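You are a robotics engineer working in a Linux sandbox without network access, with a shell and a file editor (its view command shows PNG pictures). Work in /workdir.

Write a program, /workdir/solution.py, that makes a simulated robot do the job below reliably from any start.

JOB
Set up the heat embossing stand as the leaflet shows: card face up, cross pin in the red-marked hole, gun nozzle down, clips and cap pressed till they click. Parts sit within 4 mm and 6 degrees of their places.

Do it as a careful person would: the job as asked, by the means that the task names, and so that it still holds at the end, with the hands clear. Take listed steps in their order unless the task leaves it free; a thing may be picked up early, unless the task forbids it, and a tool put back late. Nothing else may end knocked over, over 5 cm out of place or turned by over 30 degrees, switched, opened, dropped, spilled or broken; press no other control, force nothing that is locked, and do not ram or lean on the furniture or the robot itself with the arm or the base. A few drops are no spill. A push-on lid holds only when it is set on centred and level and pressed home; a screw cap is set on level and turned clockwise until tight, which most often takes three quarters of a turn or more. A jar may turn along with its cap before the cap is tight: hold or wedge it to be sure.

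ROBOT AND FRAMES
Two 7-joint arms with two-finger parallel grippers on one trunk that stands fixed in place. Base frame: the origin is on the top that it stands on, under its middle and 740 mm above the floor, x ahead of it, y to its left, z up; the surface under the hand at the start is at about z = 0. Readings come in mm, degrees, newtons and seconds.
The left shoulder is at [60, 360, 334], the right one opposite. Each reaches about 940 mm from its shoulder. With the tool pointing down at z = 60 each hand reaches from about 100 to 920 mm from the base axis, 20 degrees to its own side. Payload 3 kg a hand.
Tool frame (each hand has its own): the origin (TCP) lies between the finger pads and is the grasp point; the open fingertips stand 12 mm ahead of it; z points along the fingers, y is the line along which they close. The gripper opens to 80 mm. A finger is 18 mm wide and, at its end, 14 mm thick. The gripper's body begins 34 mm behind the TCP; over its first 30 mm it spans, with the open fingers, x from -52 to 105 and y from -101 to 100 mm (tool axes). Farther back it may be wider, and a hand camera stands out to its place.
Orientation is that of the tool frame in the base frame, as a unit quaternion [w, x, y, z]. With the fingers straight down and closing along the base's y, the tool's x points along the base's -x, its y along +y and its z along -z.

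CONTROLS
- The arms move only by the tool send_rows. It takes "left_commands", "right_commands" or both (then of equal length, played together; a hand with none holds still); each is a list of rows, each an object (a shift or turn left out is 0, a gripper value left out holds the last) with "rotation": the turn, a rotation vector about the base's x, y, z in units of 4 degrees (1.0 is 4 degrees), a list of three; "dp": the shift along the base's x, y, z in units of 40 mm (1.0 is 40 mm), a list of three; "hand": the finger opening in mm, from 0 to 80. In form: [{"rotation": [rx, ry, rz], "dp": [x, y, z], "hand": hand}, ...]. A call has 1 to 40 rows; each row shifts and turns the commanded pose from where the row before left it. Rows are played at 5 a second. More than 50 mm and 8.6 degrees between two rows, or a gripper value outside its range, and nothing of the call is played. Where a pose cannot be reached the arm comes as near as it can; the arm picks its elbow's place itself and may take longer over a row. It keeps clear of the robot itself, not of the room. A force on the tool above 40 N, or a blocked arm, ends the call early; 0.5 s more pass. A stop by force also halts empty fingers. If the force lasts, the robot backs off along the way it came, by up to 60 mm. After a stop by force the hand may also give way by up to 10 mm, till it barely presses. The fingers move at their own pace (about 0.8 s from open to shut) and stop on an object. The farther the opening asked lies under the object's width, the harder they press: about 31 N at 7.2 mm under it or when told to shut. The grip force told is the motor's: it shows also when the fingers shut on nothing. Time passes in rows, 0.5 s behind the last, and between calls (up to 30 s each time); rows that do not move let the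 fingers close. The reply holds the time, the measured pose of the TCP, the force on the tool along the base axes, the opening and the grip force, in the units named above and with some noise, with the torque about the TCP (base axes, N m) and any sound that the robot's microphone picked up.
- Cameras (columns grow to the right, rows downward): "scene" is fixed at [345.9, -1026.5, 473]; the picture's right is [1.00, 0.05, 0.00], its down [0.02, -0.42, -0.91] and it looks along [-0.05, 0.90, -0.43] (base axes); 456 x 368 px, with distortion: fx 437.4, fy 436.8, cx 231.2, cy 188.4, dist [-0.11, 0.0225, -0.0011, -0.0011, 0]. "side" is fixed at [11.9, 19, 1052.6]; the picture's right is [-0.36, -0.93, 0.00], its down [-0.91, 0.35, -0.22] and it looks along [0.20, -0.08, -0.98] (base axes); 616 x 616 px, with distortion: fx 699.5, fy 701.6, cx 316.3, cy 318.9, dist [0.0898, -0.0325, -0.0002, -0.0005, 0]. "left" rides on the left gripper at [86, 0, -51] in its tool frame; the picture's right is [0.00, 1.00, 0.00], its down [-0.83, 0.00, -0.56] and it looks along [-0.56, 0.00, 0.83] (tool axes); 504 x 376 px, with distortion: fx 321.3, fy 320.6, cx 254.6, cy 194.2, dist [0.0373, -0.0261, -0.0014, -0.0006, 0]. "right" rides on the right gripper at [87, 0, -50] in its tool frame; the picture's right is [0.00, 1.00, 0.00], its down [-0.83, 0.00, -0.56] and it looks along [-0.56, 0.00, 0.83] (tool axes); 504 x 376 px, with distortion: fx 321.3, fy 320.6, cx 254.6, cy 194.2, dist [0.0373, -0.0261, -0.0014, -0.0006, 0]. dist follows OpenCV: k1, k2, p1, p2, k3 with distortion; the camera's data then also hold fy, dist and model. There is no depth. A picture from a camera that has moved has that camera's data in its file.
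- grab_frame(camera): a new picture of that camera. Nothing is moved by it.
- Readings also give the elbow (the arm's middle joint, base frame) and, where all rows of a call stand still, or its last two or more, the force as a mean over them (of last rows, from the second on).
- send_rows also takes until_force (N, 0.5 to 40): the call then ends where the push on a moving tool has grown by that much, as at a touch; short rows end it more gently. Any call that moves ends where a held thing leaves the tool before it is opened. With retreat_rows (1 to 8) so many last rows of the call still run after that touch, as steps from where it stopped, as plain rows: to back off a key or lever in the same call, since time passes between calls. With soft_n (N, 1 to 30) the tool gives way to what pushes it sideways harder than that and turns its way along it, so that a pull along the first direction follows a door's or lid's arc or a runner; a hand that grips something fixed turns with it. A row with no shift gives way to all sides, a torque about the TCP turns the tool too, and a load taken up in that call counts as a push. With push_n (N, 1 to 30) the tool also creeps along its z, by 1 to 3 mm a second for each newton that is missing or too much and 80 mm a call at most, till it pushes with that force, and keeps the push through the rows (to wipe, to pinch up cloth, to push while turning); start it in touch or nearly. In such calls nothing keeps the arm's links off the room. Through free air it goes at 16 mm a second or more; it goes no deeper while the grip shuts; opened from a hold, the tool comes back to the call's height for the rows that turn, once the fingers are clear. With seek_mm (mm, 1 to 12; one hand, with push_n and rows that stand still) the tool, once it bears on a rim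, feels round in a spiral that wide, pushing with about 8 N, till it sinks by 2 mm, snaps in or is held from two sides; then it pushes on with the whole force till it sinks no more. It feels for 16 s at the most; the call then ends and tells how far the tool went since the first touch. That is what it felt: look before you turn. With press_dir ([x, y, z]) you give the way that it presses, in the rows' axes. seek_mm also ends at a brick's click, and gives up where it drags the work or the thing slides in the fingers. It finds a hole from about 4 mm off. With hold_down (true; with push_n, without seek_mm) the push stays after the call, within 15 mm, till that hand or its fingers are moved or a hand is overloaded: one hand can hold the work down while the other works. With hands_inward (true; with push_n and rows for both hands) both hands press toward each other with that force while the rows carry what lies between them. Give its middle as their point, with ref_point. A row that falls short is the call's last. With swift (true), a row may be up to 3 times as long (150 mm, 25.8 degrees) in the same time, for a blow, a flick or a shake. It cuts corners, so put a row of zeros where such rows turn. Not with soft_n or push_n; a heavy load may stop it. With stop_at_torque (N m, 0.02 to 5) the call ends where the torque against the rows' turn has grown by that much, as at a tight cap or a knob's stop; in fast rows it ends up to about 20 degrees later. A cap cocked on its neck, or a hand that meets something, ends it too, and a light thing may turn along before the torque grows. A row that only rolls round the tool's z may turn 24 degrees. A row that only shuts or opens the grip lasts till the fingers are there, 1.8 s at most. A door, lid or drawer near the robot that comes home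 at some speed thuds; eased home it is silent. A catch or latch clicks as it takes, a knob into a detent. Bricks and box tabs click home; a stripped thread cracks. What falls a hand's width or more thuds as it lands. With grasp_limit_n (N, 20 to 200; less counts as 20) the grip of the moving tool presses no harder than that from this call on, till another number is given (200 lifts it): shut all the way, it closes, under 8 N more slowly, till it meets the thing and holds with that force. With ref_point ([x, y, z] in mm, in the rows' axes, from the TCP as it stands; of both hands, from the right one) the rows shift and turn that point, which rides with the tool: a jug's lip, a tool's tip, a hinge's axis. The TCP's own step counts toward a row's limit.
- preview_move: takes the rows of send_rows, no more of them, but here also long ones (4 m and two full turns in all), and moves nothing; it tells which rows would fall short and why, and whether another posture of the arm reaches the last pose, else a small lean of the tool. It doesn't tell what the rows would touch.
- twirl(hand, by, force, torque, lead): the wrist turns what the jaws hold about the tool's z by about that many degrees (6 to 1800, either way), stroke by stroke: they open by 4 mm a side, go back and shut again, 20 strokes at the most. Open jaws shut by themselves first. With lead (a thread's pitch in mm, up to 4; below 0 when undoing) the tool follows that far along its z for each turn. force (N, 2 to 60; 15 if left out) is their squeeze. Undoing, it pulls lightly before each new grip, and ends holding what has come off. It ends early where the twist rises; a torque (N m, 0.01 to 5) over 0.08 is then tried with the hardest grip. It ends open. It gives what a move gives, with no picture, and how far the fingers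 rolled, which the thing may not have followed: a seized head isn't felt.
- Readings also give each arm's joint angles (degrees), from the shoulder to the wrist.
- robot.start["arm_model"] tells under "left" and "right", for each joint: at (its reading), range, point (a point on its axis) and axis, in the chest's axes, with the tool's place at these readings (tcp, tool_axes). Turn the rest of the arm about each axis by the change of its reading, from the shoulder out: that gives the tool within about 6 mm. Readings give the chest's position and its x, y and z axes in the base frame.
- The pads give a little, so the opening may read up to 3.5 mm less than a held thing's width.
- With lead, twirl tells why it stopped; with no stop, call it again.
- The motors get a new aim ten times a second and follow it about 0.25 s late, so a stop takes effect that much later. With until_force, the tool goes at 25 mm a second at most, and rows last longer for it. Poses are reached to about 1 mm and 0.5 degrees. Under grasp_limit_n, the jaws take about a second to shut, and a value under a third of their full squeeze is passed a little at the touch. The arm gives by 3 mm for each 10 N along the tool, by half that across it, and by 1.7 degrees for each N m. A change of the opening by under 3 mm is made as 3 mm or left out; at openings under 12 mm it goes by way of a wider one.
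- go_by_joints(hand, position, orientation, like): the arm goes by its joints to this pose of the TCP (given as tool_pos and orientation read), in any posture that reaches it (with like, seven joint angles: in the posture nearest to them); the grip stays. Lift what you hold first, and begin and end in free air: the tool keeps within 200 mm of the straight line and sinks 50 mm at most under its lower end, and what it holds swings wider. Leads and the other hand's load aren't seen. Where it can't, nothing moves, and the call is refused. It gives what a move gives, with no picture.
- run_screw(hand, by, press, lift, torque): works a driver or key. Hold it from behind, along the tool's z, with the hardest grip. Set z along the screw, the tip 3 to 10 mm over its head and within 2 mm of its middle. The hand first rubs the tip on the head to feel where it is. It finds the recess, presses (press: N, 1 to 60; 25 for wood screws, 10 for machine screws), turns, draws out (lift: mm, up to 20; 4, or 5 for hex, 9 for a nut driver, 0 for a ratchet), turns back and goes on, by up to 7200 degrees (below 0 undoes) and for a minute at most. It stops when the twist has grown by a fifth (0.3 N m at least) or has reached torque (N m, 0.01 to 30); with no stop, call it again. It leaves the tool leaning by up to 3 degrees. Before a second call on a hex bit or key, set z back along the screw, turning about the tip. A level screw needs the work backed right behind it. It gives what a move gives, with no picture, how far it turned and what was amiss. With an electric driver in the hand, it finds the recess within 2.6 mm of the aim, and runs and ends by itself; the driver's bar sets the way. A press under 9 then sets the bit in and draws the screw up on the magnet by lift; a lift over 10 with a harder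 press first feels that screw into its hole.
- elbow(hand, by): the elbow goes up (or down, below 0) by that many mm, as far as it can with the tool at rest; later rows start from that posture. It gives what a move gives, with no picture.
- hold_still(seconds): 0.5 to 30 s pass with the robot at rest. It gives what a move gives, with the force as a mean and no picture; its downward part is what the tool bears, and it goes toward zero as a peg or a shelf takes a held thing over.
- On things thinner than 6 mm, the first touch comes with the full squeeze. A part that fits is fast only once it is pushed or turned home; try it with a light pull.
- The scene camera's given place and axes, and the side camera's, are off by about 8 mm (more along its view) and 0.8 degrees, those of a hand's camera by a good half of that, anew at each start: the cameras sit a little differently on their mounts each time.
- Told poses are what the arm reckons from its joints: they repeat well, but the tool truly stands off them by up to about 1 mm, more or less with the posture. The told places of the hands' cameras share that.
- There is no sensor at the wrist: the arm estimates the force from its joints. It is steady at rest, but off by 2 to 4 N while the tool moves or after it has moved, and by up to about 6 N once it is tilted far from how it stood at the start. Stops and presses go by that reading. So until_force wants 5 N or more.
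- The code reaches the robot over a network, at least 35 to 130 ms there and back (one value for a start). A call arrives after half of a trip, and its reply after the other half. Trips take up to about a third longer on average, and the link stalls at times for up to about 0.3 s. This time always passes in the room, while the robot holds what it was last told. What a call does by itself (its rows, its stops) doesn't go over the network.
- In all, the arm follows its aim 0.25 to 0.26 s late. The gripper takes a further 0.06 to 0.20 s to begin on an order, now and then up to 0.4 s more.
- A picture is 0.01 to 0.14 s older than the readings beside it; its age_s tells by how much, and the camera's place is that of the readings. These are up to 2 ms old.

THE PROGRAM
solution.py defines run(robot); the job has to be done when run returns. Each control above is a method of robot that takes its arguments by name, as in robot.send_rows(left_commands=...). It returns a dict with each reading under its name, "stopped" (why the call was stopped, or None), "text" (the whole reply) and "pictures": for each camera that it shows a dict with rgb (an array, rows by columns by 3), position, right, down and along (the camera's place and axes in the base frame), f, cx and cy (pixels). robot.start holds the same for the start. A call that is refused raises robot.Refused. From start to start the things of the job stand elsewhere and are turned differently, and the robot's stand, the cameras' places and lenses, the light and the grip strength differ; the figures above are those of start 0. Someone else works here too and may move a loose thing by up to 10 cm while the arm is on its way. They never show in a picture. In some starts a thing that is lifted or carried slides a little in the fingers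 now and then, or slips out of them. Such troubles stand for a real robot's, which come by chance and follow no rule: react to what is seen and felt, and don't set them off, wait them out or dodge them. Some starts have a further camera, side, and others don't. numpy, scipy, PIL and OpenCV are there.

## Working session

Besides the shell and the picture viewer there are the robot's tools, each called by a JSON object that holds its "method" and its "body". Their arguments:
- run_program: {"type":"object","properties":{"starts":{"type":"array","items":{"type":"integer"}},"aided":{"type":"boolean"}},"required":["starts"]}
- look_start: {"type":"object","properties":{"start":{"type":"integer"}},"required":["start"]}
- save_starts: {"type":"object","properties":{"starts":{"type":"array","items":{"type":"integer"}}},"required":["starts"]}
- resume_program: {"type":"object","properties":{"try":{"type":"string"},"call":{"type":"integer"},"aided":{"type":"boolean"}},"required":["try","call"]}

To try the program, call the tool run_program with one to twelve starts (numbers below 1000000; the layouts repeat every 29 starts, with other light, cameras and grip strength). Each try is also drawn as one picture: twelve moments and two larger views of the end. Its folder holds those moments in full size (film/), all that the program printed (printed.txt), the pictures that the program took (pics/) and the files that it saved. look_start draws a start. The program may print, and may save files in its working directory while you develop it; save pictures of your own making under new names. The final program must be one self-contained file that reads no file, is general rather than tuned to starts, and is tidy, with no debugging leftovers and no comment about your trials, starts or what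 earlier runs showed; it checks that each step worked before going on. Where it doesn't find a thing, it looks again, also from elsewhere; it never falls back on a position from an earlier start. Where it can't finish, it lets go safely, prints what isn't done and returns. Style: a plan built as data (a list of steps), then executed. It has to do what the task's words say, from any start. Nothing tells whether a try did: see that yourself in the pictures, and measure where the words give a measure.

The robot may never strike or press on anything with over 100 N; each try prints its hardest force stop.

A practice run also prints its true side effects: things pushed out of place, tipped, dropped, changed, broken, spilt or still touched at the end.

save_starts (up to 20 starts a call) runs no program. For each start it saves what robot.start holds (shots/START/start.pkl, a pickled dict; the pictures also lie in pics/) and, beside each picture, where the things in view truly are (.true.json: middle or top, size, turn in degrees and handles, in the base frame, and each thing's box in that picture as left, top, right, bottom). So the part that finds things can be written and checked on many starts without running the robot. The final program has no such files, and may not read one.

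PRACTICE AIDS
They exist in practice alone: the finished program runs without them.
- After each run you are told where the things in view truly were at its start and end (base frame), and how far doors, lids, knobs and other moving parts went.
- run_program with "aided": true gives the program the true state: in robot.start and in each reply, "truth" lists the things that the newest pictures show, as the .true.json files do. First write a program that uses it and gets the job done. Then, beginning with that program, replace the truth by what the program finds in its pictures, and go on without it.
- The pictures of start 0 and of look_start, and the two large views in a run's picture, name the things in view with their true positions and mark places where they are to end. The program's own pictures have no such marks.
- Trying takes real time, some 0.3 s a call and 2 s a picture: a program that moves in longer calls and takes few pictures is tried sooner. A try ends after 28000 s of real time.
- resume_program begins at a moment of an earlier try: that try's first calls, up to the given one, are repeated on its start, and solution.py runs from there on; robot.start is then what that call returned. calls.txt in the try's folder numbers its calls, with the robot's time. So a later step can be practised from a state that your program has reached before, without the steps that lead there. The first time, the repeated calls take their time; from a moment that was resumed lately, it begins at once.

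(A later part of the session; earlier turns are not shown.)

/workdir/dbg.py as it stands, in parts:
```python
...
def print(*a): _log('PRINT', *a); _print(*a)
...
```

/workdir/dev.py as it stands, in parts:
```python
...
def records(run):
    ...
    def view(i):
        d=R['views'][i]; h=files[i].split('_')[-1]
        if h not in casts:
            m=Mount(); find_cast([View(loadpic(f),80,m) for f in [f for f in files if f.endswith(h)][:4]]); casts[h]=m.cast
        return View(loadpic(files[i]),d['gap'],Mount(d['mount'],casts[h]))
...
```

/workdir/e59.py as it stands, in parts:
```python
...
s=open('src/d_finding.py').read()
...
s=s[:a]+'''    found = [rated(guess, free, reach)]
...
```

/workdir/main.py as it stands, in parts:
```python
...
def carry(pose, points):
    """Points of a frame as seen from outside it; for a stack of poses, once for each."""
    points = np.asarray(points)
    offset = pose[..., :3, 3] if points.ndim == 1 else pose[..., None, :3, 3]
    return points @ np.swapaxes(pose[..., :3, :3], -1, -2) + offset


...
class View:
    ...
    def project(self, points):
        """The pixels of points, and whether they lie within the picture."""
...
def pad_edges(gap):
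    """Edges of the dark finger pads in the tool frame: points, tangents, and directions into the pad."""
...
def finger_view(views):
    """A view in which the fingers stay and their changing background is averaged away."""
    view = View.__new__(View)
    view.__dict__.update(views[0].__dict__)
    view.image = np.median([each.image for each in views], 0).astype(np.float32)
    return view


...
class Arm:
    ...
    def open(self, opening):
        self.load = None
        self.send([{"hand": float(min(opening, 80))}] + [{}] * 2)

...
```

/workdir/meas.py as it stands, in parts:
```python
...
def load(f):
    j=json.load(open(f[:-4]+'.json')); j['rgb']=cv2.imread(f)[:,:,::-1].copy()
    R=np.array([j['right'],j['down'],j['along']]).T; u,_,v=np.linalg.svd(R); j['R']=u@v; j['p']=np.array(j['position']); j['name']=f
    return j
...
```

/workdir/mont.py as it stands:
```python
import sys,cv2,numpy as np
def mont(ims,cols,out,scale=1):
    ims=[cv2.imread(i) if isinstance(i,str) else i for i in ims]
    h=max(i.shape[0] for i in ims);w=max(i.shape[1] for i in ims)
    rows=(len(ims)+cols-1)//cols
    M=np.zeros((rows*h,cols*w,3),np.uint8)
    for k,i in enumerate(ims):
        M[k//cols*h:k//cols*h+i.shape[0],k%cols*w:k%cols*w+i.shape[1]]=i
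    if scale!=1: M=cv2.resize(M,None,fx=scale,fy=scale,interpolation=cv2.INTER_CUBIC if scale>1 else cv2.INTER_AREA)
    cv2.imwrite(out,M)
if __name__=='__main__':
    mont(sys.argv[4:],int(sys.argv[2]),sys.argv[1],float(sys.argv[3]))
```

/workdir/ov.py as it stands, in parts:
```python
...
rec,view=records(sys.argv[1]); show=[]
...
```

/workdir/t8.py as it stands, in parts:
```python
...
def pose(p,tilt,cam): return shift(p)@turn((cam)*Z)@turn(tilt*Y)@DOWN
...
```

```bash
cd /workdir && L=runs/054_start157/log.txt; n=$(grep -n "leg column" $L | head -1 | cut -d: -f1); tail -n +$n $L | cut -c1-260 | head -150
```

```text
[338 489] leg column right [490. -14. 145.] tilt 0 cam -91 -> [480. -165. 157.] tilt 0 cam -89 0.1s
[341 496] joints left [41. -14. -36. 110. -9. 81. 7.] -> [0. -11. -0. 111. -0. 80. 0.] 2.1 s [560. 360. 470.]
[347 502] refine column e[0.5 1. -0.2] lean 0.0/0 yaw 0.2/-90 0.68 13
[347 502] leg column right [490. -14. 145.] tilt 0 cam -90 -> [480. -165. 157.] tilt 0 cam -89 0.1s
[354 511] shut 20.2 [20. 18. 19. 127. -10. 37. -44.] [466. 0. 37. -51.]
[358 514] load column e[0.7 0.4 -1.1] lean 0.4/0 yaw 0.5/-89 0.89
[358 514] track base e[1.1 0.3 -1.4] lean 0.0/0 yaw 0.1/-90 0.56 |
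[360 517] settle [-0.4 0.1 -0. ] [10. -2. 16. 144. 0. 38. -65.] [382. 0. 39. -65.]
[361 521] short 0.4
[365 526] track base e[0.9 1. -1.6] lean 0.0/0 yaw -0.3/-90 0.59 |
[365 526] confirm ok column e[1.1 0.5 -0.8] lean 0.2/0 yaw 0.3/-90 0.88
[365 526] leg pin right [405. -407. 26.] tilt 0 cam -91 -> [494. 87. 26.] tilt 0 cam -90 STAGE 2.2s
[371 533] refine pin e[0.4 0.3 -0. ] lean 90.0/91 0.52 13
[371 533] leg pin right [406. -408. 26.] tilt 0 cam -90 -> [494. 87. 26.] tilt 0 cam -90 STAGE 2.2s
[378 543] shut 16.2 [-6. 16. -1. 162. 5. 1. -101.] [277. 0. 2. -97.]
[382 550] load pin e[0.7 2.4 -1.7] lean 90.7/91 0.78
[384 552] settle [-0.2 -0.2 -0.1] [30. 40. 16. 109. -19. 34. -32.] [541. 1. 33. -44.]
[385 555] short -1.5
[389 559] track base e[0.9 1. -1.8] lean 0.0/0 yaw -0.3/-90 0.00 | column e[1.1 0.8 -1.5] lean 0.0/0 yaw 0.2/-90 0.00 |
[389 559] confirm ok pin e[1.3 2.6 -1.5] lean 90.9/91 0.69
[389 559] leg pin left [497. 81. 25.] tilt 27 cam 90 -> [475. -193. 116.] tilt 39 cam 104 0.5s
[397 569] refine pin e[1. 1.2 -0. ] lean 90.0/91 0.56 2
[397 569] leg pin left [497. 81. 25.] tilt 26 cam 90 -> [476. -193. 115.] tilt 39 cam 104 0.5s
[404 577] shut 15.8 [23. 35. 15. 117. -38. 52. -24.] [502. 22. 48. -38.]
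[408 582] load pin e[2.9 0.4 -6.8] lean 87.4/92 0.66
[408 582] track base e[2. 1. -2.3] lean 0.0/0 yaw 0.2/-90 0.57 | column e[2.5 0.5 -2. ] lean 0.0/0 yaw 1.0/-90 0.63 |
[409 584] settle [0.4 0.2 0.2] [59. 68. 14. 43. -48. 92. -4.] [712. 36. 89. -7.]
[410 589] feel touch [0.3 -30.7 -0.3] F [1.4, -4.3, 1.3] gap 15.5
[411 594] wiggle [474.1 -224.4 121.2] [1.7, -7.0, 1.0]
[412 595] feel touch [0. -30.3 0.4] F [0.4, -4.5, -0.4] gap 15.5
[412 595] short 29.7
[415 598] load pin e[3.2 1.3 -6.8] lean 89.7/95 0.69
[415 598] track base e[2.2 0.9 -2.2] lean 0.0/0 yaw 0.2/-90 0.55 | column e[2.7 0.7 -1.9] lean 0.0/0 yaw 0.9/-90 0.65 |
[420 604] settle [-0.3 -0.1 -0.4] [60. 68. 14. 44. -48. 92. -4.] [712. 36. 90. -7.]
[421 608] feel touch [0.3 -30.5 -0.2] F [0.0, -3.8, 0.6] gap 15.5
[422 613] wiggle [473.5 -224.1 121.2] [0.8, -7.4, -0.3]
[423 614] feel touch [-0.1 -30.1 1.3] F [0.5, -2.7, 0.5] gap 15.5
[423 614] short 29.5
[426 617] load pin e[3. 1.2 -5.9] lean 90.3/95 0.68
[426 617] track base e[2.1 -0.2 -2.1] lean 0.0/0 yaw 0.2/-90 0.55 | column e[2.6 0.6 -1.8] lean 0.0/0 yaw 1.1/-90 0.67 |
[432 624] settle [0.2 0. 0.5] [60. 69. 13. 42. -47. 93. -5.] [713. 36. 90. -8.]
[433 629] feel touch [0.3 -29.8 0.5] F [0.5, -3.1, -0.1] gap 15.5
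[434 633] wiggle [474.9 -224.2 120.1] [3.7, -7.5, 0.2]
[435 635] feel touch [-1. -29.3 0.1] F [0.2, -6.3, -1.4] gap 15.5
[435 635] short 28.7
[438 638] load pin e[2.4 1.4 -4.4] lean 89.9/93 0.69
[438 638] track base e[2.3 0.6 -2.4] lean 0.0/0 yaw 0.2/-90 0.55 | column e[2.8 1.2 -2. ] lean 0.0/0 yaw 0.7/-90 0.64 |
[439 640] settle [0.1 -0.4 -0.3] [61. 68. 12. 43. -46. 93. -5.] [713. 36. 90. -7.]
[440 644] feel touch [0. -30.4 0.9] F [1.0, -1.6, 2.3] gap 15.5
[441 649] wiggle [472.6 -223.9 123.9] [2.9, -7.9, 2.3]
[442 650] feel touch [0.2 -29.1 -0.4] F [-0.2, -2.4, -1.5] gap 15.5
[443 655] wiggle [473.3 -220.7 122.4] [1.7, -0.9, 0.8]
[444 659] short -0.3
[446 660] load pin e[3. 0.9 -5. ] lean 85.6/86 0.38
[450 664] track base e[1.9 0.7 -2.2] lean 0.0/0 yaw 0.2/-90 0.50 | column e[2.1 0.7 -1.9] lean 0.0/0 yaw 0.2/-90 0.69 |
[450 664] confirm ok pin e[4.1 0.9 -7.4] lean 93.2/93 0.75
[460 677] track base e[0.8 0.5 -1.9] lean 0.0/0 yaw -0.2/-90 0.58 | column e[0.4 0.3 -1.6] lean 0.0/0 yaw 0.3/-90 0.65 |
[460 677] confirm ok pin e[2.5 2.9 -7. ] lean 92.7/93 0.71
[460 677] leg holder left [384. -4. 26.] tilt 20 cam 0 -> [447. -164. 128.] tilt 20 cam 0 0.1s
[468 688] refine holder e[-1.8 1.1 -0. ] lean 0.0/0 yaw 0.2/-90 0.44 1
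[468 688] leg holder left [383. -3. 26.] tilt 20 cam 0 -> [447. -164. 128.] tilt 20 cam 0 0.1s
[475 696] shut 13.0 [32. 27. 12. 135. -83. 19. -57.] [378. 28. 3. -107.]
[479 700] load holder e[-2.1 0.7 -5.6] lean 1.7/1 yaw 0.6/-90 0.67
[479 700] track base e[1.2 0.8 -2.2] lean 0.0/0 yaw -1.0/-90 0.50 | column e[1.5 0.1 -1.9] lean 0.0/0 yaw -0.8/-90 0.65 |
[480 703] settle [0.2 0.2 -0.2] [31. 24. 27. 110. -38. 43. -99.] [530. 18. 38. -116.]
[481 706] feel touch [0. -0.3 59. ] F [1.2, -1.3, 2.0] gap 13.0
[482 711] wiggle [449.6 -164.4 192.8] [1.7, -0.3, 3.8]
[483 713] feel touch [0. 0.4 52.6] F [2.3, -0.8, 1.3] gap 13.0
[484 718] wiggle [449.6 -163.7 186. ] [0.8, -1.3, 2.6]
[485 719] feel touch [0.3 -1.1 52.1] F [1.3, -1.7, 1.3] gap 13.0
[485 719] short 50.1
[488 721] load holder e[-1.4 1.2 -5.5] lean 15.7/16 yaw -1.0/-91 0.81
[488 721] track base e[1.3 1.1 -2.3] lean 0.0/0 yaw -0.9/-90 0.45 | column e[1.7 0.2 -1.9] lean 0.0/0 yaw -1.0/-90 0.69 |
[492 728] load holder e[-0.6 -2.6 -5. ] lean 0.4/0 yaw 89.8/0 0.79
[494 732] settle [0.5 0.2 -0.1] [33. 18. 22. 149. -30. 19. -7.] [343. 3. 16. -27.]
[495 734] short -1.8
[497 737] PRINT Trying again, as the holder has slid too far in the fingers.
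[505 746] track base e[0.5 1.3 -1.9] lean 0.0/0 yaw -0.6/-90 0.42 | column e[0.7 0.7 -1.6] lean 0.0/0 yaw -0.6/-90 0.00 |
[505 746] confirm ok holder e[-0.4 1.2 -2.2] lean 0.9/0 yaw 89.9/0 0.73
[505 746] leg holder left [270. 3. 26.] tilt 36 cam 90 -> [448. -163. 130.] tilt 35 cam -1 0.1s
[511 753] refine holder e[0.2 1.4 -0. ] lean 0.0/0 yaw 90.1/0 0.49 3
[511 753] leg holder left [270. 3. 28.] tilt 35 cam 90 -> [448. -163. 130.] tilt 35 cam -1 0.1s
[517 762] shut 13.0 [50. 29. 14. 128. -25. 59. -6.] [457. 15. 57. -15.]
[521 767] load holder e[-0.5 0.6 -4.6] lean 0.4/0 yaw -0.6/-91 0.76
[521 767] track base e[0.3 0.1 -1.7] lean 0.0/0 yaw -0.1/-90 0.58 | column e[0.7 0.7 -1.4] lean 0.0/0 yaw -0.1/-90 0.56 |
[523 771] settle [0.1 -0.4 0.1] [46. 21. 12. 114. -59. 40. -78.] [505. 38. 33. -101.]
[524 780] short -3.5
[528 784] track base e[0.6 -0.2 -1.8] lean 0.0/0 yaw -0.1/-90 0.57 | column e[2. 0.4 -1.5] lean 0.0/1 yaw -0.1/-90 0.19 |
[528 784] confirm ok holder e[1. 0.6 -3.7] lean 2.1/3 yaw -0.2/-90 0.64
[528 784] leg cap left [325. -217. 23.] tilt 0 cam -0 -> [479. -164. 186.] tilt 0 cam 80 1.0s
[533 789] elbow left [235. 164. 528.] -> [213. 153. 535.] [48. 38. 19. 107. -19. 38. -102.] tool moved 0.6
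[535 790] refine cap e[0.8 0.1 -0. ] lean 0.0/0 0.46 13
[535 790] leg cap left [325. -217. 23.] tilt 0 cam 0 -> [479. -164. 186.] tilt 0 cam 80 0.9s
[541 798] shut 26.6 [50. 44. 16. 105. -20. 35. -102.] [558. 0. 33. -115.]
[545 804] load cap e[-0.7 -1. -4.2] lean 1.2/1 0.77
[545 804] track base e[0.2 -0.7 -2.5] lean 0.0/0 yaw -0.2/-90 0.64 | holder e[-0.8 -1.2 -3.4] lean 3.3/3 yaw 0.2/-90 0.75 | column e[-0.4 -0.8 -2.2] lean 1.2/1 yaw -0.5/-90 0.66 |
[549 809] settle [-0.4 0.2 -0.3] [46. 28. 7. 99. -6. 53. -45.] [583. 2. 53. -48.]
[550 811] short -0.5
[554 815] send_rows heard = snap 14.6 -1.6
[559 820] track base e[0.2 -0.7 -2.4] lean 0.0/0 yaw -0.3/-90 0.65 | holder e[-1. -1.2 -2.2] lean 3.4/3 yaw 0.1/-90 0.76 | column e[-0.3 -0.9 -2.1] lean 1.2/1 yaw -0.4/-90 0.50 |
[559 820] confirm ok cap e[-0.7 -1.3 -3.6] lean 1.7/1 0.79
[559 820] leg gun right [496. -469. 35.] tilt 11 cam -91 -> [396. -162. 183.] tilt 84 cam -138 1.1s
[567 831] refine gun e[-0.1 0.2 -0. ] lean 90.0/90 0.41 13
[567 831] leg gun right [496. -469. 35.] tilt 11 cam -90 -> [396. -162. 183.] tilt 84 cam -138 1.2s
[573 839] shut 45.7 [-8. 23. -6. 138. 10. 30. -113.] [411. 3. 31. -107.]
[577 844] load gun e[-0.2 0.7 -0.5] lean 9.3/9 0.75
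[577 844] track base e[0.2 -0.7 -1.8] lean 0.0/0 yaw -0.3/-90 0.00 | holder e[0. -1.2 -1.6] lean 3.4/3 yaw 0.1/-90 0.00 | column e[-0.3 -0.9 -1.5] lean 1.2/1 yaw -0.4/-90 0.00 |
[579 848] settle [-0.3 -0.1 -0.1] [28. 33. 24. 110. -40. 129. -8.] [542. 33. 124. -8.]
[580 854] feel touch [0.4 0.6 2.4] F [-1.4, -0.3, -1.6] gap 45.7
[580 854] short 1.3
[585 861] track base e[0.1 -0.9 -1.7] lean 0.0/0 yaw -0.4/-90 0.72 | holder e[-0.5 0.1 -0.5] lean 2.4/4 yaw -0.5/-90 0.66 | column e[0.7 -1.2 -1.4] lean 1.2/2 yaw -0.5/-90 0.08 |
[585 861] confirm ok gun e[-0.1 -0.1 -1.4] lean 3.8/4 0.71
[585 861] inspect
[601 886] track base e[0.7 0.2 -2.2] lean 0.0/0 yaw -0.0/-90 0.61 | holder e[-0.4 1. -1.4] lean 2.9/4 yaw 0.2/-90 0.74 | column e[0.6 0.3 -1.9] lean 1.8/2 yaw 0.0/-90 0.67 |
[601 886] confirm ok gun e[-0. 0.9 -1.6] lean 3.9/4 0.63
[601 886] confirm ok holder e[-0.3 0.9 -1.4] lean 3.4/4 yaw 0.1/-90 0.75
[601 886] confirm ok card e[1.2 0.6 -0.9] lean 0.3/0 yaw -0.0/-90 0.85
[601 886] confirm ok tile e[0.5 0.9 -1.6] lean 0.4/0 yaw 0.1/-90 0.72
[601 886] confirm ok column e[-0.3 0.6 -1.9] lean 1.1/2 yaw 0.2/-90 0.65
[601 886] confirm ok pin e[0.7 0.6 -1.8] lean 90.0/90 0.83
[609 900] track base e[0.8 0. -1.8] lean 0.0/0 yaw -0.0/-90 0.69 | holder e[-0.1 0.8 -1. ] lean 2.8/4 yaw 0.3/-90 0.79 | column e[0.8 -0.1 -1.5] lean 1.8/2 yaw 0.0/-90 0.75 |
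[609 900] confirm ok pin e[1. 0.9 -1.2] lean 89.6/90 0.72
[609 900] confirm ok first clip e[0.3 0.2 -2.1] lean 1.0/0 0.86
[609 900] confirm ok second clip e[0.3 0.1 -1.3] lean 0.5/0 0.80
[609 900] confirm ok gold pot e[-0.3 -0.2 -2.2] lean 0.8/0 0.90
[609 900] confirm ok copper pot e[0.1 0.3 -2.3] lean 0.4/0 0.87
[609 900] confirm ok silver pot e[-0. 0.5 -2.8] lean 0.3/0 0.80
[609 900] confirm ok cap e[-0.4 0.4 -2.2] lean 2.7/2 0.71
[609 900] PRINT The stand is set up.
[611 906] cpu 183 MB 259 elbow [409. 395. -367.]
```

```bash
cd /workdir && L=runs/054_start158/log.txt; n=$(grep -n "leg pin" $L | head -1 | cut -d: -f1); tail -n +$n $L | cut -c1-260 | head -28; grep "heard" $L; grep -i "stop" runs/053_start158/calls.txt | head
```

```text
[256 324] leg pin left [405. -208. 27.] tilt 5 cam 89 -> [271. -194. 27.] tilt 5 cam 90 STAGE 2.4s
[262 330] refine pin e[0.7 0.1 -0. ] lean 90.0/91 0.63 13
[262 330] leg pin left [405. -208. 27.] tilt 5 cam 90 -> [271. -194. 27.] tilt 5 cam 90 STAGE 2.4s
[268 339] shut 16.4 [47. 46. 13. 100. -24. 34. -15.] [575. 5. 32. -28.]
[272 342] load pin e[-0.3 0.7 -0.4] lean 91.5/92 0.49
[273 344] settle [0.2 -0.1 0.2] [45. 38. 22. 115. -16. 31. -13.] [514. 7. 30. -26.]
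[274 346] short -0.1
[278 351] track base e[-0.3 0.6 -0.2] lean 0.0/0 yaw -0.1/-90 0.00 | column e[0.2 0.8 0.2] lean 0.0/0 yaw -0.3/-90 0.00 |
[278 351] confirm ok pin e[-0.4 0.4 -0.4] lean 90.9/91 0.63
[278 351] leg pin left [271. -199. 26.] tilt 27 cam 90 -> [478. 7. 119.] tilt 26 cam 90 0.4s
[284 354] refine pin e[-0.4 1. -0. ] lean 90.0/91 0.74 2
[284 354] leg pin left [271. -197. 25.] tilt 26 cam 90 -> [478. 7. 118.] tilt 26 cam 90 0.5s
[291 362] shut 16.4 [58. 49. 16. 91. -22. 68. -5.] [609. 8. 66. -14.]
[295 365] load pin e[-0.2 0.8 -0.5] lean 89.6/91 0.69
[295 365] track base e[-0.2 0.9 -0.3] lean 0.0/0 yaw -0.1/-90 0.59 | column e[0. 1.2 0. ] lean 0.0/0 yaw -0.1/-90 0.72 |
[300 371] settle [0.2 0.4 0.2] [40. 35. 11. 100. -24. 69. -26.] [577. 16. 68. -33.]
[301 378] short 0.6
[303 379] load pin e[0. 1.4 -0.1] lean 90.1/91 0.73
[307 384] track base e[-0.4 1.1 -0.3] lean 0.0/0 yaw -0.0/-90 0.56 | column e[-0.3 1.5 0.1] lean 0.0/0 yaw -0.1/-90 0.57 |
[307 384] confirm ok pin e[-0.2 1.8 -0. ] lean 90.2/93 0.83
[307 384] leg holder right [400. 161. 28.] tilt 20 cam 2 -> [447. 37. 132.] tilt 20 cam -0 0.1s
[315 395] refine holder e[-0.3 0.8 -0. ] lean 0.0/0 yaw 2.5/-87 0.42 13
[315 395] leg holder right [401. 160. 28.] tilt 20 cam 3 -> [447. 37. 132.] tilt 20 cam -0 0.1s
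[321 404] shut 13.3 [43. 40. 14. 112. -60. 29. -76.] [511. 24. 19. -107.]
[325 408] load holder e[-0.1 -0.1 0.3] lean 0.6/0 yaw 0.0/-90 0.71
[325 408] track base e[0.6 0.3 -0.4] lean 0.0/0 yaw 0.3/-90 0.61 | column e[0.5 0.3 -0.1] lean 0.0/0 yaw 0.0/-90 0.79 |
[331 415] settle [0.6 -0.3 -0.3] [24. 8. 23. 134. -38. 30. -102.] [422. 20. 28. -120.]
[332 423] short -0.8
[128 176] send_rows heard = snap -0.4 20.1
[155 208] send_rows heard = snap -0.1 17.6
[363 457] send_rows heard = snap -0.9 26.3
```

```bash
cd /workdir && grep -E "leg|load" runs/054_start157/log.txt | cut -c1-110 | head -50; cat pl.py; cat ov.py; python3 - <<'E'
import pickle,numpy as np,glob
from scipy.spatial.transform import Rotation as R
np.set_printoptions(precision=1,suppress=True)
for d in sorted(glob.glob('runs/05[124]_start*')):
    r=pickle.load(open(d+'/rec.pkl','rb')); v=r['views']
    out=d[5:]
    for k in (0,4):
        m=v[k]['mount']; out+=f"  t{m[:3,3]} r{np.degrees(R.from_matrix(m[:3,:3]).as_rotvec())}"
    print(out)
E
```

```text
[54 56] leg tile right [530. 57. 25.] tilt 16 cam 178 -> [470. 116. 25.] tilt 16 cam -45 STAGE 7.7s
[63 97] leg tile right [530. 57. 25.] tilt 16 cam 178 -> [470. 116. 25.] tilt 16 cam -45 STAGE 7.8s
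[74 120] load tile e[0.8 0.4 -0.3] lean 0.2/0 yaw 45.6/-44 0.89
[86 134] leg tile left [494. 92. 22.] tilt 0 cam 135 -> [402. -164. 35.] tilt 0 cam 90 2.1s
[94 146] leg tile left [494. 92. 23.] tilt 0 cam 135 -> [402. -164. 35.] tilt 0 cam 90 2.2s
[117 178] leg tile right [401. -157. 43.] tilt 22 cam -97 -> [402. -152. 37.] tilt 16 cam -90 3.6s
[125 193] leg tile right [402. -157. 43.] tilt 24 cam -98 -> [402. -152. 37.] tilt 16 cam -90 3.6s
[137 208] load tile e[1.1 0.2 -0.8] lean 0.4/2 yaw -0.5/-90 0.84
[143 217] leg card right [380. 106. 24.] tilt 12 cam -90 -> [403. -164. 45.] tilt 12 cam -90 0.1s
[150 223] leg card right [381. 106. 31.] tilt 12 cam -90 -> [403. -164. 45.] tilt 12 cam -90 0.1s
[160 237] load card e[0.8 0.1 -0.2] lean 0.7/0 yaw 0.3/-90 0.79
[179 260] leg first clip right [177. 86. 19.] tilt 20 cam -20 -> [402. -218. 52.] tilt 20 cam -140 1.6s
[188 276] leg first clip right [177. 85. 19.] tilt 20 cam -20 -> [402. -218. 52.] tilt 20 cam -140 1.5s
[198 290] load first clip e[1.2 -0.2 -0.7] lean 0.6/0 0.70
[210 304] leg second clip right [290. 107. 28.] tilt 10 cam -60 -> [403. -112. 52.] tilt 10 cam -110 1.4s
[216 311] leg second clip right [291. 107. 28.] tilt 10 cam -60 -> [403. -112. 52.] tilt 10 cam -110 1.4s
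[226 324] load second clip e[1. -0. -0.3] lean 0.5/1 0.70
[240 341] leg gold pot left [298. -106. 40.] tilt 12 cam 40 -> [381. -286. 53.] tilt 12 cam 100 1.0s
[248 352] leg gold pot left [298. -106. 40.] tilt 12 cam 40 -> [381. -286. 53.] tilt 12 cam 100 0.9s
[258 365] load gold pot e[0.4 -2. -3.2] lean 0.8/1 0.59
[265 375] leg copper pot left [194. -304. 22.] tilt 17 cam 4 -> [505. 98. 31.] tilt 17 cam -47 STAGE 3.5s
[265 375] leg copper pot left [194. -304. 22.] tilt 17 cam 4 -> [505. 98. 31.] tilt 17 cam -47 STAGE 4.1s
[271 385] leg copper pot left [195. -304. 22.] tilt 17 cam 3 -> [505. 98. 31.] tilt 17 cam -47 STAGE 3.4s
[271 385] leg copper pot left [195. -304. 22.] tilt 17 cam 3 -> [505. 98. 31.] tilt 17 cam -47 STAGE 3.9s
[282 404] load copper pot e[-7.5 6.9 -6. ] lean 79.4/88 0.70
[288 414] leg copper pot right [495. 108. 26.] tilt 46 cam -43 -> [431. -288. 53.] tilt 42 cam -30 0.6s
[296 429] leg copper pot right [496. 106. 26.] tilt 46 cam -43 -> [431. -288. 53.] tilt 42 cam -30 0.6s
[306 442] load copper pot e[0.4 0.4 -0. ] lean 0.2/1 0.73
[314 453] leg silver pot left [248. -223. 40.] tilt 18 cam 50 -> [481. -285. 54.] tilt 18 cam 140 0.7s
[322 466] leg silver pot left [248. -223. 40.] tilt 18 cam 50 -> [481. -285. 54.] tilt 18 cam 140 0.7s
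[332 480] load silver pot e[2.6 -1.7 -3.5] lean 0.5/0 0.74
[338 489] leg column right [490. -14. 145.] tilt 0 cam -91 -> [480. -165. 157.] tilt 0 cam -89 0.1s
[347 502] leg column right [490. -14. 145.] tilt 0 cam -90 -> [480. -165. 157.] tilt 0 cam -89 0.1s
[358 514] load column e[0.7 0.4 -1.1] lean 0.4/0 yaw 0.5/-89 0.89
[365 526] leg pin right [405. -407. 26.] tilt 0 cam -91 -> [494. 87. 26.] tilt 0 cam -90 STAGE 2.2s
[371 533] leg pin right [406. -408. 26.] tilt 0 cam -90 -> [494. 87. 26.] tilt 0 cam -90 STAGE 2.2s
[382 550] load pin e[0.7 2.4 -1.7] lean 90.7/91 0.78
[389 559] leg pin left [497. 81. 25.] tilt 27 cam 90 -> [475. -193. 116.] tilt 39 cam 104 0.5s
[397 569] leg pin left [497. 81. 25.] tilt 26 cam 90 -> [476. -193. 115.] tilt 39 cam 104 0.5s
[408 582] load pin e[2.9 0.4 -6.8] lean 87.4/92 0.66
[415 598] load pin e[3.2 1.3 -6.8] lean 89.7/95 0.69
[426 617] load pin e[3. 1.2 -5.9] lean 90.3/95 0.68
[438 638] load pin e[2.4 1.4 -4.4] lean 89.9/93 0.69
[446 660] load pin e[3. 0.9 -5. ] lean 85.6/86 0.38
[460 677] leg holder left [384. -4. 26.] tilt 20 cam 0 -> [447. -164. 128.] tilt 20 cam 0 0.1s
[468 688] leg holder left [383. -3. 26.] tilt 20 cam 0 -> [447. -164. 128.] tilt 20 cam 0 0.1s
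[479 700] load holder e[-2.1 0.7 -5.6] lean 1.7/1 yaw 0.6/-90 0.67
[488 721] load holder e[-1.4 1.2 -5.5] lean 15.7/16 yaw -1.0/-91 0.81
[492 728] load holder e[-0.6 -2.6 -5. ] lean 0.4/0 yaw 89.8/0 0.79
[505 746] leg holder left [270. 3. 26.] tilt 36 cam 90 -> [448. -163. 130.] tilt 35 cam -1 0.1s
from dev import *
"offline planning on saved scenes"
class Rob:
    def __init__(s,n): s.start=pickle.load(open(f'shots/{n}/start.pkl','rb'))
main.ring_colours=lambda *a:POWDERS; main.red_band=lambda b,v,h:h==87
def scene_at(s):
    d=pickle.load(open(f'scenes/{s}.pkl','rb')); sc=Scene(Rob(s))
    for k,p in d['poses'].items(): q=sc.base if k=='base' else sc.parts[k]; q.body=Body(shape_of(k),p); q.lost=False
    sc.board=Body(BOARD,d['board']); sc.fixtures+=[sc.board]+[Body(Shape(a),b) for a,b in d['fixtures']]; sc.walls.append(Body(LEAFLET,d['leaflet'])); sc.base_height=sc.base.body.pose[2,3]
    for a in sc.arms: a.pose=a.parking
    return sc,make_plan(sc,[])
def tl(p): return f"{p[:3,3].round()} tilt {angle(p[:3,2],-Z):.0f} cam {np.degrees(np.arctan2(p[1,0],p[0,0])):.0f}"
def legs(sc,st):
    "number of legs needed, 0 if none"
    for n in range(1,5):
        l=best_leg(sc,st.part,st.place)
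        if not l: return 0
        st.part.body=Body(st.part.kind.shape,l.leaving@l.grip.in_hand)
        if l.place is st.place: return n
    return -1
def done(st): st.part.body=Body(st.part.kind.shape,st.place.goal); st.part.place=st.place
if __name__=='__main__':
  for s in map(int,sys.argv[1:]):
    sc,plan=scene_at(s); o=''; t=time.time()
    for st in plan:
        n=legs(sc,st); done(st)
        if n!=1: o+=f' {st.part.name}:{n}'
    print(s,o,f'{time.time()-t:.0f}s',flush=True)
from dev import *
"ov.py run cols size n[:name+name]... overlay of the records at call numbers"
rec,view=records(sys.argv[1]); show=[]
for a in sys.argv[4:]:
    n,*names=a.split(':'); rs=[r for r in rec if r['n']==int(n)]; r=rs[-1]; B=r['bodies']; names=names or [x['name'] for x in rs]
    v=view(r['view']); im=cv2.resize((255*(v.image[:,:,::-1]/255.)**.7).astype(np.uint8),None,fx=float(sys.argv[3]),fy=float(sys.argv[3]),interpolation=cv2.INTER_CUBIC); S=float(sys.argv[3])
    for k,c in zip(names,[(0,255,0),(0,255,255),(255,0,255),(255,255,0)]):
        k=[x for x in B if k in x][0]
        for q in v.project(v.edges(B[k],[b for j,b in B.items() if j!=k])[0])[0]: cv2.circle(im,tuple(((q+.5)*S*4-2).astype(int)),4,c,-1,cv2.LINE_AA,2)
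    cv2.putText(im,a,(5,15),0,.5,(255,255,255)); show.append(im)
mont(show,int(sys.argv[2]),'v/s.png')
051_start128  t[ 3.3 -5.2 -9.7] r[ 0.   0.4 -0.6]  t[-0.1  0.3 -9.8] r[-0.1  0.1 -0. ]
051_start132  t[-0.3  5.1  5.8] r[-0.7  0.1 -0.2]  t[ 2.4 -0.5  4.2] r[-0.6 -0.3 -0.1]
051_start135  t[ 2.9  2.3 -1.4] r[-0.4  0.2 -0.4]  t[2.6 4.  3.5] r[-0.7 -0.1 -0. ]
051_start136  t[ 1.9  1.7 -5.1] r[0.2 0.5 0.1]  t[-7.  -1.4 -2. ] r[-0.3 -0.2 -0.2]
051_start137  t[-0.4  0.7 -7.1] r[ 0.4  0.  -0.2]  t[ 3.1 -2.1 -5.3] r[ 0.4  0.2 -0.1]
051_start138  t[-4.3 -4.3  3.3] r[ 0.1  0.3 -0.1]  t[-5.9 -0.9 -7.5] r[-0.2 -0.4 -0.1]
051_start139  t[-0.7  0.9 -8.9] r[-0.   0.2  0.1]  t[ 2.5 -2.1 -5.2] r[0.2 0.4 0.3]
051_start140  t[  0.2  -0.2 -11.3] r[ 0.4 -0.   0.3]  t[ 1.  -1.9  8.5] r[-0.4  0.3  0.1]
051_start141  t[ -0.4   3.  -11.1] r[ 0.3 -0.6 -0.1]  t[ 2.6  3.4 -0.4] r[ 0.5 -0.4  0. ]
051_start142  t[  3.1  -2.5 -11.3] r[ 0.3 -0.2 -0.1]  t[-1.2 -4.4 -8.1] r[-0.6 -0.3  0.2]
051_start143  t[-1.2 -3.2 -0. ] r[-0.2  0.3 -0.5]  t[-0.4  4.2  4.6] r[ 0.1  0.5 -0.4]
051_start144  t[-0.1 -2.9 -3. ] r[-0.2  0.1  0.7]  t[-1.1 -0.7 -5.6] r[-0.2  0.1 -0.1]
052_start136  t[ 1.9  1.8 -5.1] r[0.3 0.5 0.1]  t[-7.  -1.4 -2. ] r[-0.3 -0.2 -0.1]
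052_start140  t[  0.1  -0.2 -11.2] r[0.4 0.  0.3]  t[ 1.  -1.9  8.5] r[-0.4  0.2  0.1]
052_start142  t[  3.1  -2.5 -11.4] r[ 0.3 -0.2 -0.1]  t[-1.2 -4.4 -8.1] r[-0.6 -0.3  0.2]
052_start143  t[-1.1 -3.2 -0.1] r[-0.2  0.3 -0.5]  t[-0.5  4.3  4.5] r[ 0.1  0.5 -0.4]
052_start145  t[ 4.1 -0.  -3.2] r[-0.3  0.4  0.3]  t[-0.9 -2.6  3.1] r[-0.2 -0.3 -0.1]
052_start146  t[ 2.4  1.7 -4.1] r[ 0.2 -0.  -0.1]  t[-2.6  3.9  7.7] r[-0.7  0.3  0. ]
052_start147  t[ 3.1  5.3 -1.7] r[-0.2  0.3  0.2]  t[-1.6 -0.5  1.1] r[ 0.1  0.5 -0.4]
052_start148  t[ 2.3 -0.4 -5. ] r[-0.2  0.2  0.1]  t[ 0.9  1.4 -0.6] r[0.2 0.1 0. ]
052_start149  t[ 2.  -1.5  3.5] r[0.5 0.4 0.1]  t[-3.6  1.2 -8. ] r[-0.2  0.6  0.2]
052_start150  t[-1.5  2.3 -2.8] r[ 0.1  0.  -0. ]  t[-0.5  1.3 -2.6] r[ 0.3 -0.2 -0.4]
052_start151  t[ 1.  -3.8 -7.2] r[0.  0.4 0. ]  t[ 0.2  3.1 -7.6] r[-0.2  0.4  0.2]
052_start152  t[  3.9   0.3 -11. ] r[0.1 0.6 0.1]  t[-0.9  0.2  8.8] r[0.2 0.5 0.4]
054_start157  t[  1.    1.8 -11.2] r[-0.4  0.   0.2]  t[ 2.4 -0.6 -8.4] r[-0.   0.2  0.1]
054_start158  t[1.8 0.7 2.8] r[-0.1  0.3 -0.4]  t[-0.1 -2.  -0.5] r[-0.6 -0.2  0.4]
```

```bash
cd /workdir && cat dev.py; cat > t50.py <<'E'
from pl import *
ims=[]
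for a in sys.argv[1:]:
    run,k=a.split(':'); k=int(k); rec,view=records(run); vs=[view(i) for i in range(k,k+4)]
    v=finger_view(vs); S=4
    im=cv2.resize((255*(v.image[:,:,::-1]/255.)**.7).astype(np.uint8),None,fx=S,fy=S,interpolation=cv2.INTER_CUBIC)
    for q in v.project(carry(v.tool,pad_edges(v.gap)[0]))[0]: cv2.circle(im,tuple(((q+.5)*S*4-2).astype(int)),6,(0,255,0),-1,cv2.LINE_AA,2)
    x=np.hstack([im[250*S:376*S,100*S:220*S],im[250*S:376*S,290*S:410*S]]); cv2.putText(x,f'{a} gap {v.gap} {v.mount.pose[:3,3].round(1)}',(5,20),0,.7,(255,255,255),2); ims.append(x)
mont(ims,2,'v/s.png',0.8)
E
python3 t50.py 054_start157:0 054_start157:4 052_start140:0 052_start142:0 052_start152:0 054_start158:0; for r in 052_start140 052_start142 052_start152 051_start141; do echo $r; grep -E " leg|load" runs/$r/log.txt | awk '/ leg /{h=($0~/ left /)?"L":"R"} /load/{if(h=="L") print}' | cut -c1-70 | head -8; done
```

```text
import sys,glob,json,pickle,os,time,types
import numpy as np, cv2
from mont import mont
def source(): return ''.join(open(f).read() for f in sorted(glob.glob('/workdir/src/*.py')))
open('/workdir/main.py','w').write(source())
from main import *
import main
CAMT=frame(np.array([[0,1,0],[-0.826,0,-0.564],[-0.564,0,0.826]]).T,[86.5,0,-50.5])
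def loadpic(f):
    j=json.load(open(f[:-4]+'.json')); j['rgb']=cv2.imread(f)[:,:,::-1].copy(); return j
def survey(run):
    s=int(run.split('start')[1]); st=pickle.load(open(f'shots/{s%29}/start.pkl','rb')); out={}
    for h in SIDES:
        q=st[h+'_orientation']; tool=frame(Rotation.from_quat(q[1:]+q[:1]).as_matrix(),st[h+'_tool_pos']); m=Mount()
        out[h]=[]
        for f in sorted(glob.glob(f'runs/{run}/pics/*_{h}.png'),key=lambda f:int(os.path.basename(f).split('_')[0]))[1:]:
            j=loadpic(f); out[h].append(View(j,st[h+'_finger_gap'],m))
    f=glob.glob(f'runs/{run}/**/truth.json',recursive=True)
    if f: return out,json.load(open(f[0]))
    T={}
    for f in glob.glob(f'shots/{s%29 if s>39 else s}/pics/*.true.json'):
        j=json.load(open(f)); j=j if isinstance(j,list) else [v for v in j.values() if isinstance(v,list)][0]
        for t in j:
            if 'centre' in t: T[t['name'],tuple(t['centre'])]=t
    return {h:out[h][:6] for h in out},list(T.values())
def draw(view,bodies,others=(),size=450,extra=None,pad=15):
    P=[view.edges(b,others)[0] for b in bodies]+([extra] if extra is not None else []); P=np.vstack(P)
    if len(P)<3: return None
    uv=view.project(P)[0]; H,W=view.image.shape[:2]
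    lo=np.maximum(uv.min(0)-pad,0).astype(int); hi=np.minimum(uv.max(0)+pad,[W,H]).astype(int); S=size/max(hi-lo)
    im=(255*(view.image[lo[1]:hi[1],lo[0]:hi[0],::-1]/255.)**.7).astype(np.uint8); im=cv2.resize(im,None,fx=S,fy=S,interpolation=cv2.INTER_CUBIC)
    for q in uv: cv2.circle(im,tuple(((q-lo+.5)*S*4-2).astype(int)),4,(0,255,0),-1,cv2.LINE_AA,2)
    return im
np.set_printoptions(precision=2,suppress=True,linewidth=200)
def calibrated(run):
    V,T=survey(run); b=[x for x in T if x['name']=='stand base'][0]['centre']
    for h in V: find_cast(V[h][:4]); find_fingers(finger_view(V[h]))
    allv=V['left']+V['right']; return V,allv,T,calibrate(Body(BASE,shift([b[0],b[1],9])),allv)
def dims(make,par,cases,reach=(3,2,2),spread=(3,3,3,.01,.01,3)):
    "make(par)->Shape; cases: list of (pose,views,others). fits par"
    from scipy.optimize import least_squares
    par=dict(par); keys=list(par); cases=[list(c) for c in cases]
    for pix in reach:
        sh=make(par); A=[];B=[]; res=[]
        alt=[make({**par,k:par[k]+1e-3}) for k in keys]
        for a in alt: a.step=sh.step
        H=np.eye(len(keys))*1e-2; gsum=np.zeros(len(keys))
        for c in cases:
            body=fit(Body(sh,c[0]),c[1],spread,c[2],pix); c[0]=body.pose; rows=[];O=[];W=[]
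            for v in c[1]:
                e=carry(inverse(body.pose),v.eye); P0,T0,out=sh.contour(e); P=carry(body.pose,P0); ok=v.sees(P,body,c[2])
                if ok.sum()<2: continue
                alts=[a.contour(e)[0] for a in alt]
                if any(len(x)!=len(P0) for x in alts): continue
                uv,n,g=v.trace(P[ok],T0[ok]@body.pose[:3,:3].T); o,cl=v.search(uv,n,pix)
                J=np.array([dot((x-P0)[ok]@body.pose[:3,:3].T,g)/1e-3 for x in alts]).T
                rows.append(np.c_[J,levers(P[ok],g,body.middle)]);O.append(o);W.append(cl/(1+(o/.5)**2))
            if not rows: continue
            R=np.vstack(rows);O=np.concatenate(O);W=np.concatenate(W); n=len(keys); res.append(O[W>.1])
            M=R.T*W@R+np.diag([0]*n+list(4/np.array(spread)**2)); g=R.T*W@O; K=M[:n,n:]@np.linalg.inv(M[n:,n:])
            H+=M[:n,:n]-K@M[n:,:n]; gsum+=g[:n]-K@g[n:]
        st=np.linalg.solve(H,gsum)*1.3; par={k:par[k]+d for k,d in zip(keys,st)}
    sd=np.sqrt(np.diag(np.linalg.inv(H)))*.5
    print('med %.2f'%np.median(abs(np.concatenate(res))),' '.join(f'{k}={par[k]:.2f}±{s:.2f}' for k,s in zip(keys,sd)))
    return par,cases

def shape_of(n): return BASE if n=='base' else KINDS['clip' if 'clip' in n else n].shape
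def records(run):
    R=pickle.load(open(glob.glob(f'runs/{run}/**/rec.pkl',recursive=True)[0],'rb'))
    files=sorted([f for f in glob.glob(f'runs/{run}/pics/*.png') if not os.path.basename(f).startswith('000_')],key=lambda f:int(os.path.basename(f).split('_')[0]))
    casts={}
    def view(i):
        d=R['views'][i]; h=files[i].split('_')[-1]
        if h not in casts:
            m=Mount(); find_cast([View(loadpic(f),80,m) for f in [f for f in files if f.endswith(h)][:4]]); casts[h]=m.cast
        return View(loadpic(files[i]),d['gap'],Mount(d['mount'],casts[h]))
    for r in R['rec']: r['bodies']={k:Body(shape_of(k),p) for k,p in r['poses'].items()}
    return R['rec'],view
052_start140
[104 159] load tile e[1.3 -2.2 -3.4] lean 0.3/0 yaw -179.8/90 0.82
[275 421] load gold pot e[0.9 -1.4 -2.1] lean 0.9/1 0.78
[305 454] load copper pot e[-0.4 -1.8 -2.4] lean 0.9/2 0.70
[328 481] load silver pot e[-0.3 -1.3 -2.4] lean 0.2/0 0.79
[355 512] load column e[1. -1.7 -3.5] lean 0.4/0 yaw 0.1/-90 0.77
[377 543] load pin e[1. -3. -3.1] lean 93.2/91 0.55
[408 578] load pin e[1.2 -0.4 -5.3] lean 90.1/91 0.75
[415 592] load pin e[1.7 -0.5 -5.1] lean 90.4/91 0.76
052_start142
[71 103] load tile e[0.4 -0.6 -0.3] lean 0.2/0 yaw 179.9/90 0.82
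[187 248] load gold pot e[0.4 -0.5 -0.6] lean 0.5/1 0.73
[211 274] load copper pot e[0.1 0. 0.3] lean 0.2/0 0.68
[234 310] load silver pot e[-1.3 -0.5 0.5] lean 88.0/88 0.70
[258 340] load silver pot e[-1. -1.4 -0.9] lean 2.9/2 0.65
[316 417] load pin e[-0.7 -1.4 -0.8] lean 93.4/92 0.57
[338 444] load pin e[0.7 -0.7 1.7] lean 90.0/91 0.59
[350 469] load pin e[1.2 0.2 0.7] lean 90.0/92 0.70
052_start152
[70 106] load tile e[1.6 -0.5 0.8] lean 0.2/0 yaw -179.6/-90 0.87
[183 257] load gold pot e[1.6 -0.5 0.4] lean 0.4/0 0.60
[208 287] load copper pot e[2. -0.6 0.5] lean 0.2/0 0.53
[234 320] load silver pot e[1.7 -0.1 0.8] lean 0.6/0 0.72
[258 349] load column e[1.6 0.1 -0.3] lean 0.4/1 yaw 0.2/-90 0.74
[323 442] load pin e[3.2 -0.3 -2. ] lean 88.2/92 0.65
[332 460] load pin e[2.8 -0.1 -1.4] lean 89.4/90 0.62
[341 475] load pin e[2.2 0.5 -0.6] lean 90.3/90 0.50
051_start141
[71 109] load tile e[-0.3 -0.9 -0.8] lean 0.5/0 yaw -180.0/-90 0.80
[187 263] load gold pot e[0.2 -0.5 -0.1] lean 88.3/88 0.84
[211 301] load gold pot e[0.5 -0.8 0.2] lean 0.7/1 0.87
[237 336] load copper pot e[0.5 -0.5 -0.2] lean 0.5/0 0.71
[259 362] load silver pot e[0.1 -0.9 -0.9] lean 0.8/1 0.80
[308 434] load pin e[-0.4 -2. -1.7] lean 93.6/92 0.69
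[332 462] load pin e[0.9 -0.5 -2. ] lean 90.0/91 0.83
[338 474] load pin e[0.8 -0.4 -1.8] lean 89.9/89 0.60
```

View /workdir/v/s.png

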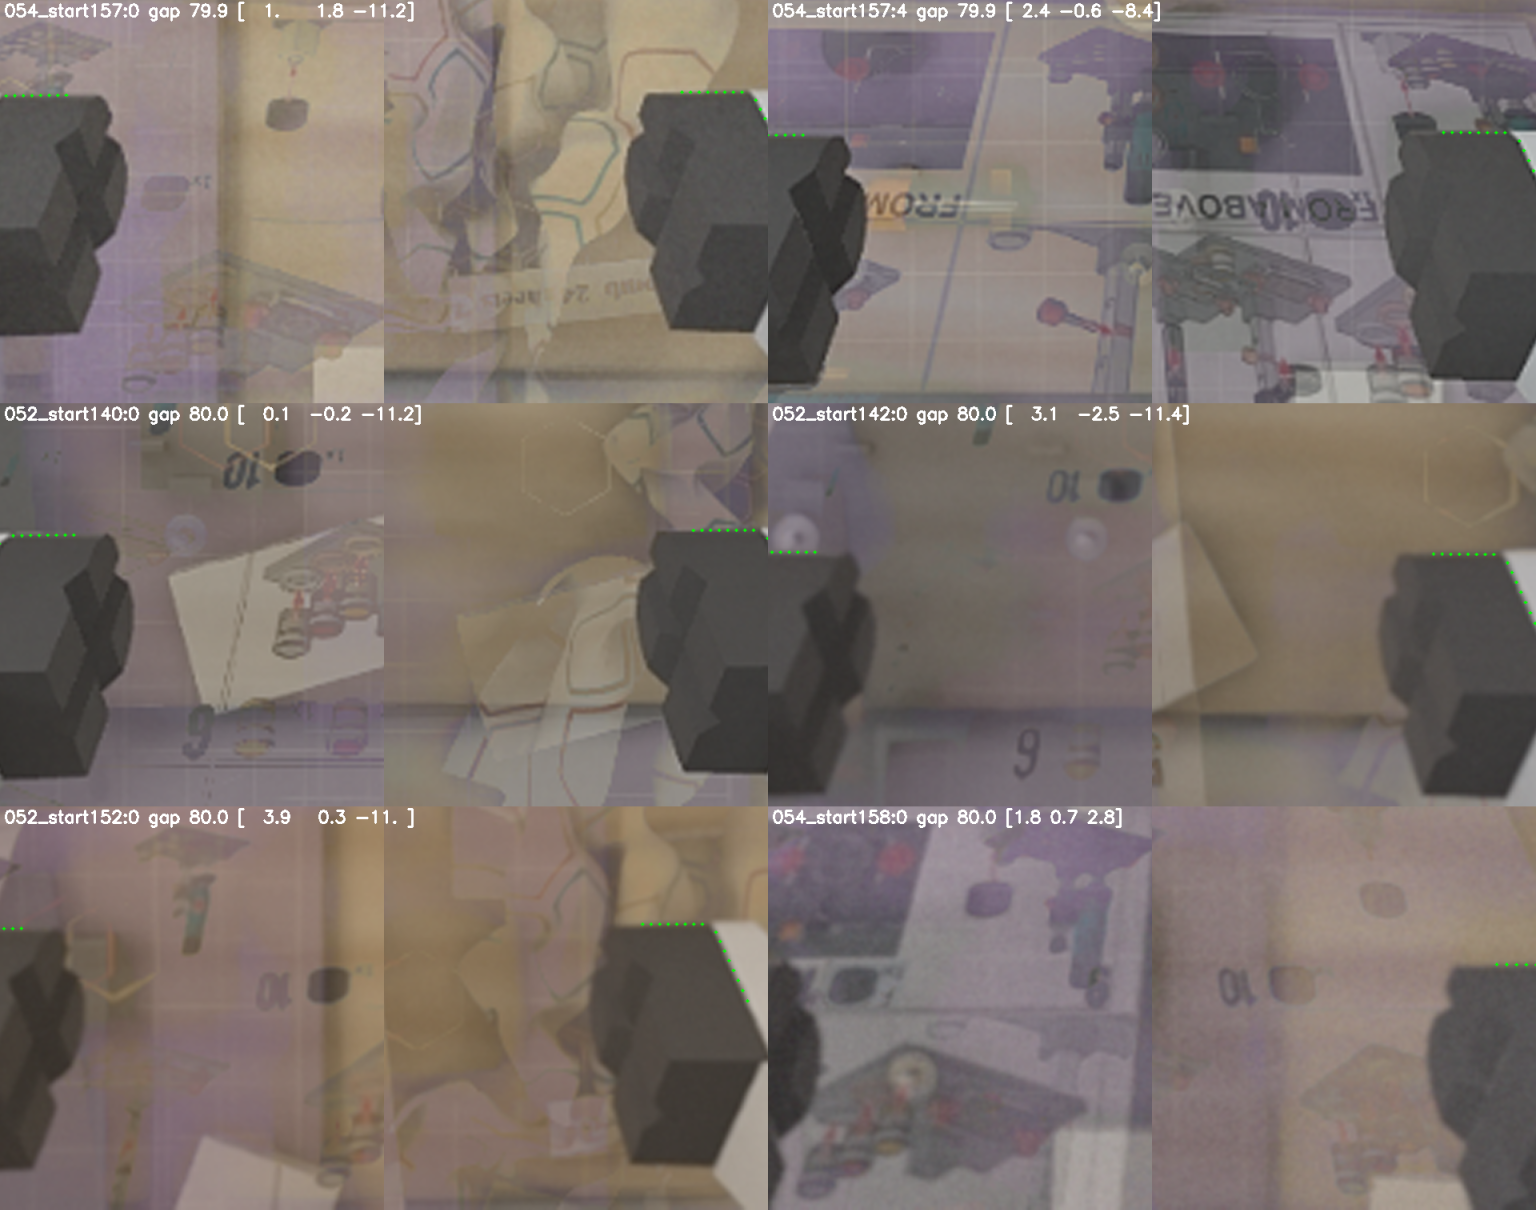

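{"method": "save_starts", "body": {"starts": [140,141,142,152,157,158]}}

```text
shots/140: start.pkl, pics/000_scene.true.json, pics/000_right.true.json, pics/000_left.true.json, pics/000_side.true.json
shots/141: start.pkl, pics/000_scene.true.json, pics/000_right.true.json, pics/000_left.true.json, pics/000_side.true.json
shots/142: start.pkl, pics/000_scene.true.json, pics/000_right.true.json, pics/000_left.true.json, pics/000_side.true.json
shots/152: start.pkl, pics/000_scene.true.json, pics/000_right.true.json, pics/000_left.true.json, pics/000_side.true.json
shots/157: start.pkl, pics/000_scene.true.json, pics/000_right.true.json, pics/000_left.true.json, pics/000_side.true.json
shots/158: start.pkl, pics/000_scene.true.json, pics/000_right.true.json, pics/000_left.true.json, pics/000_side.true.json
```

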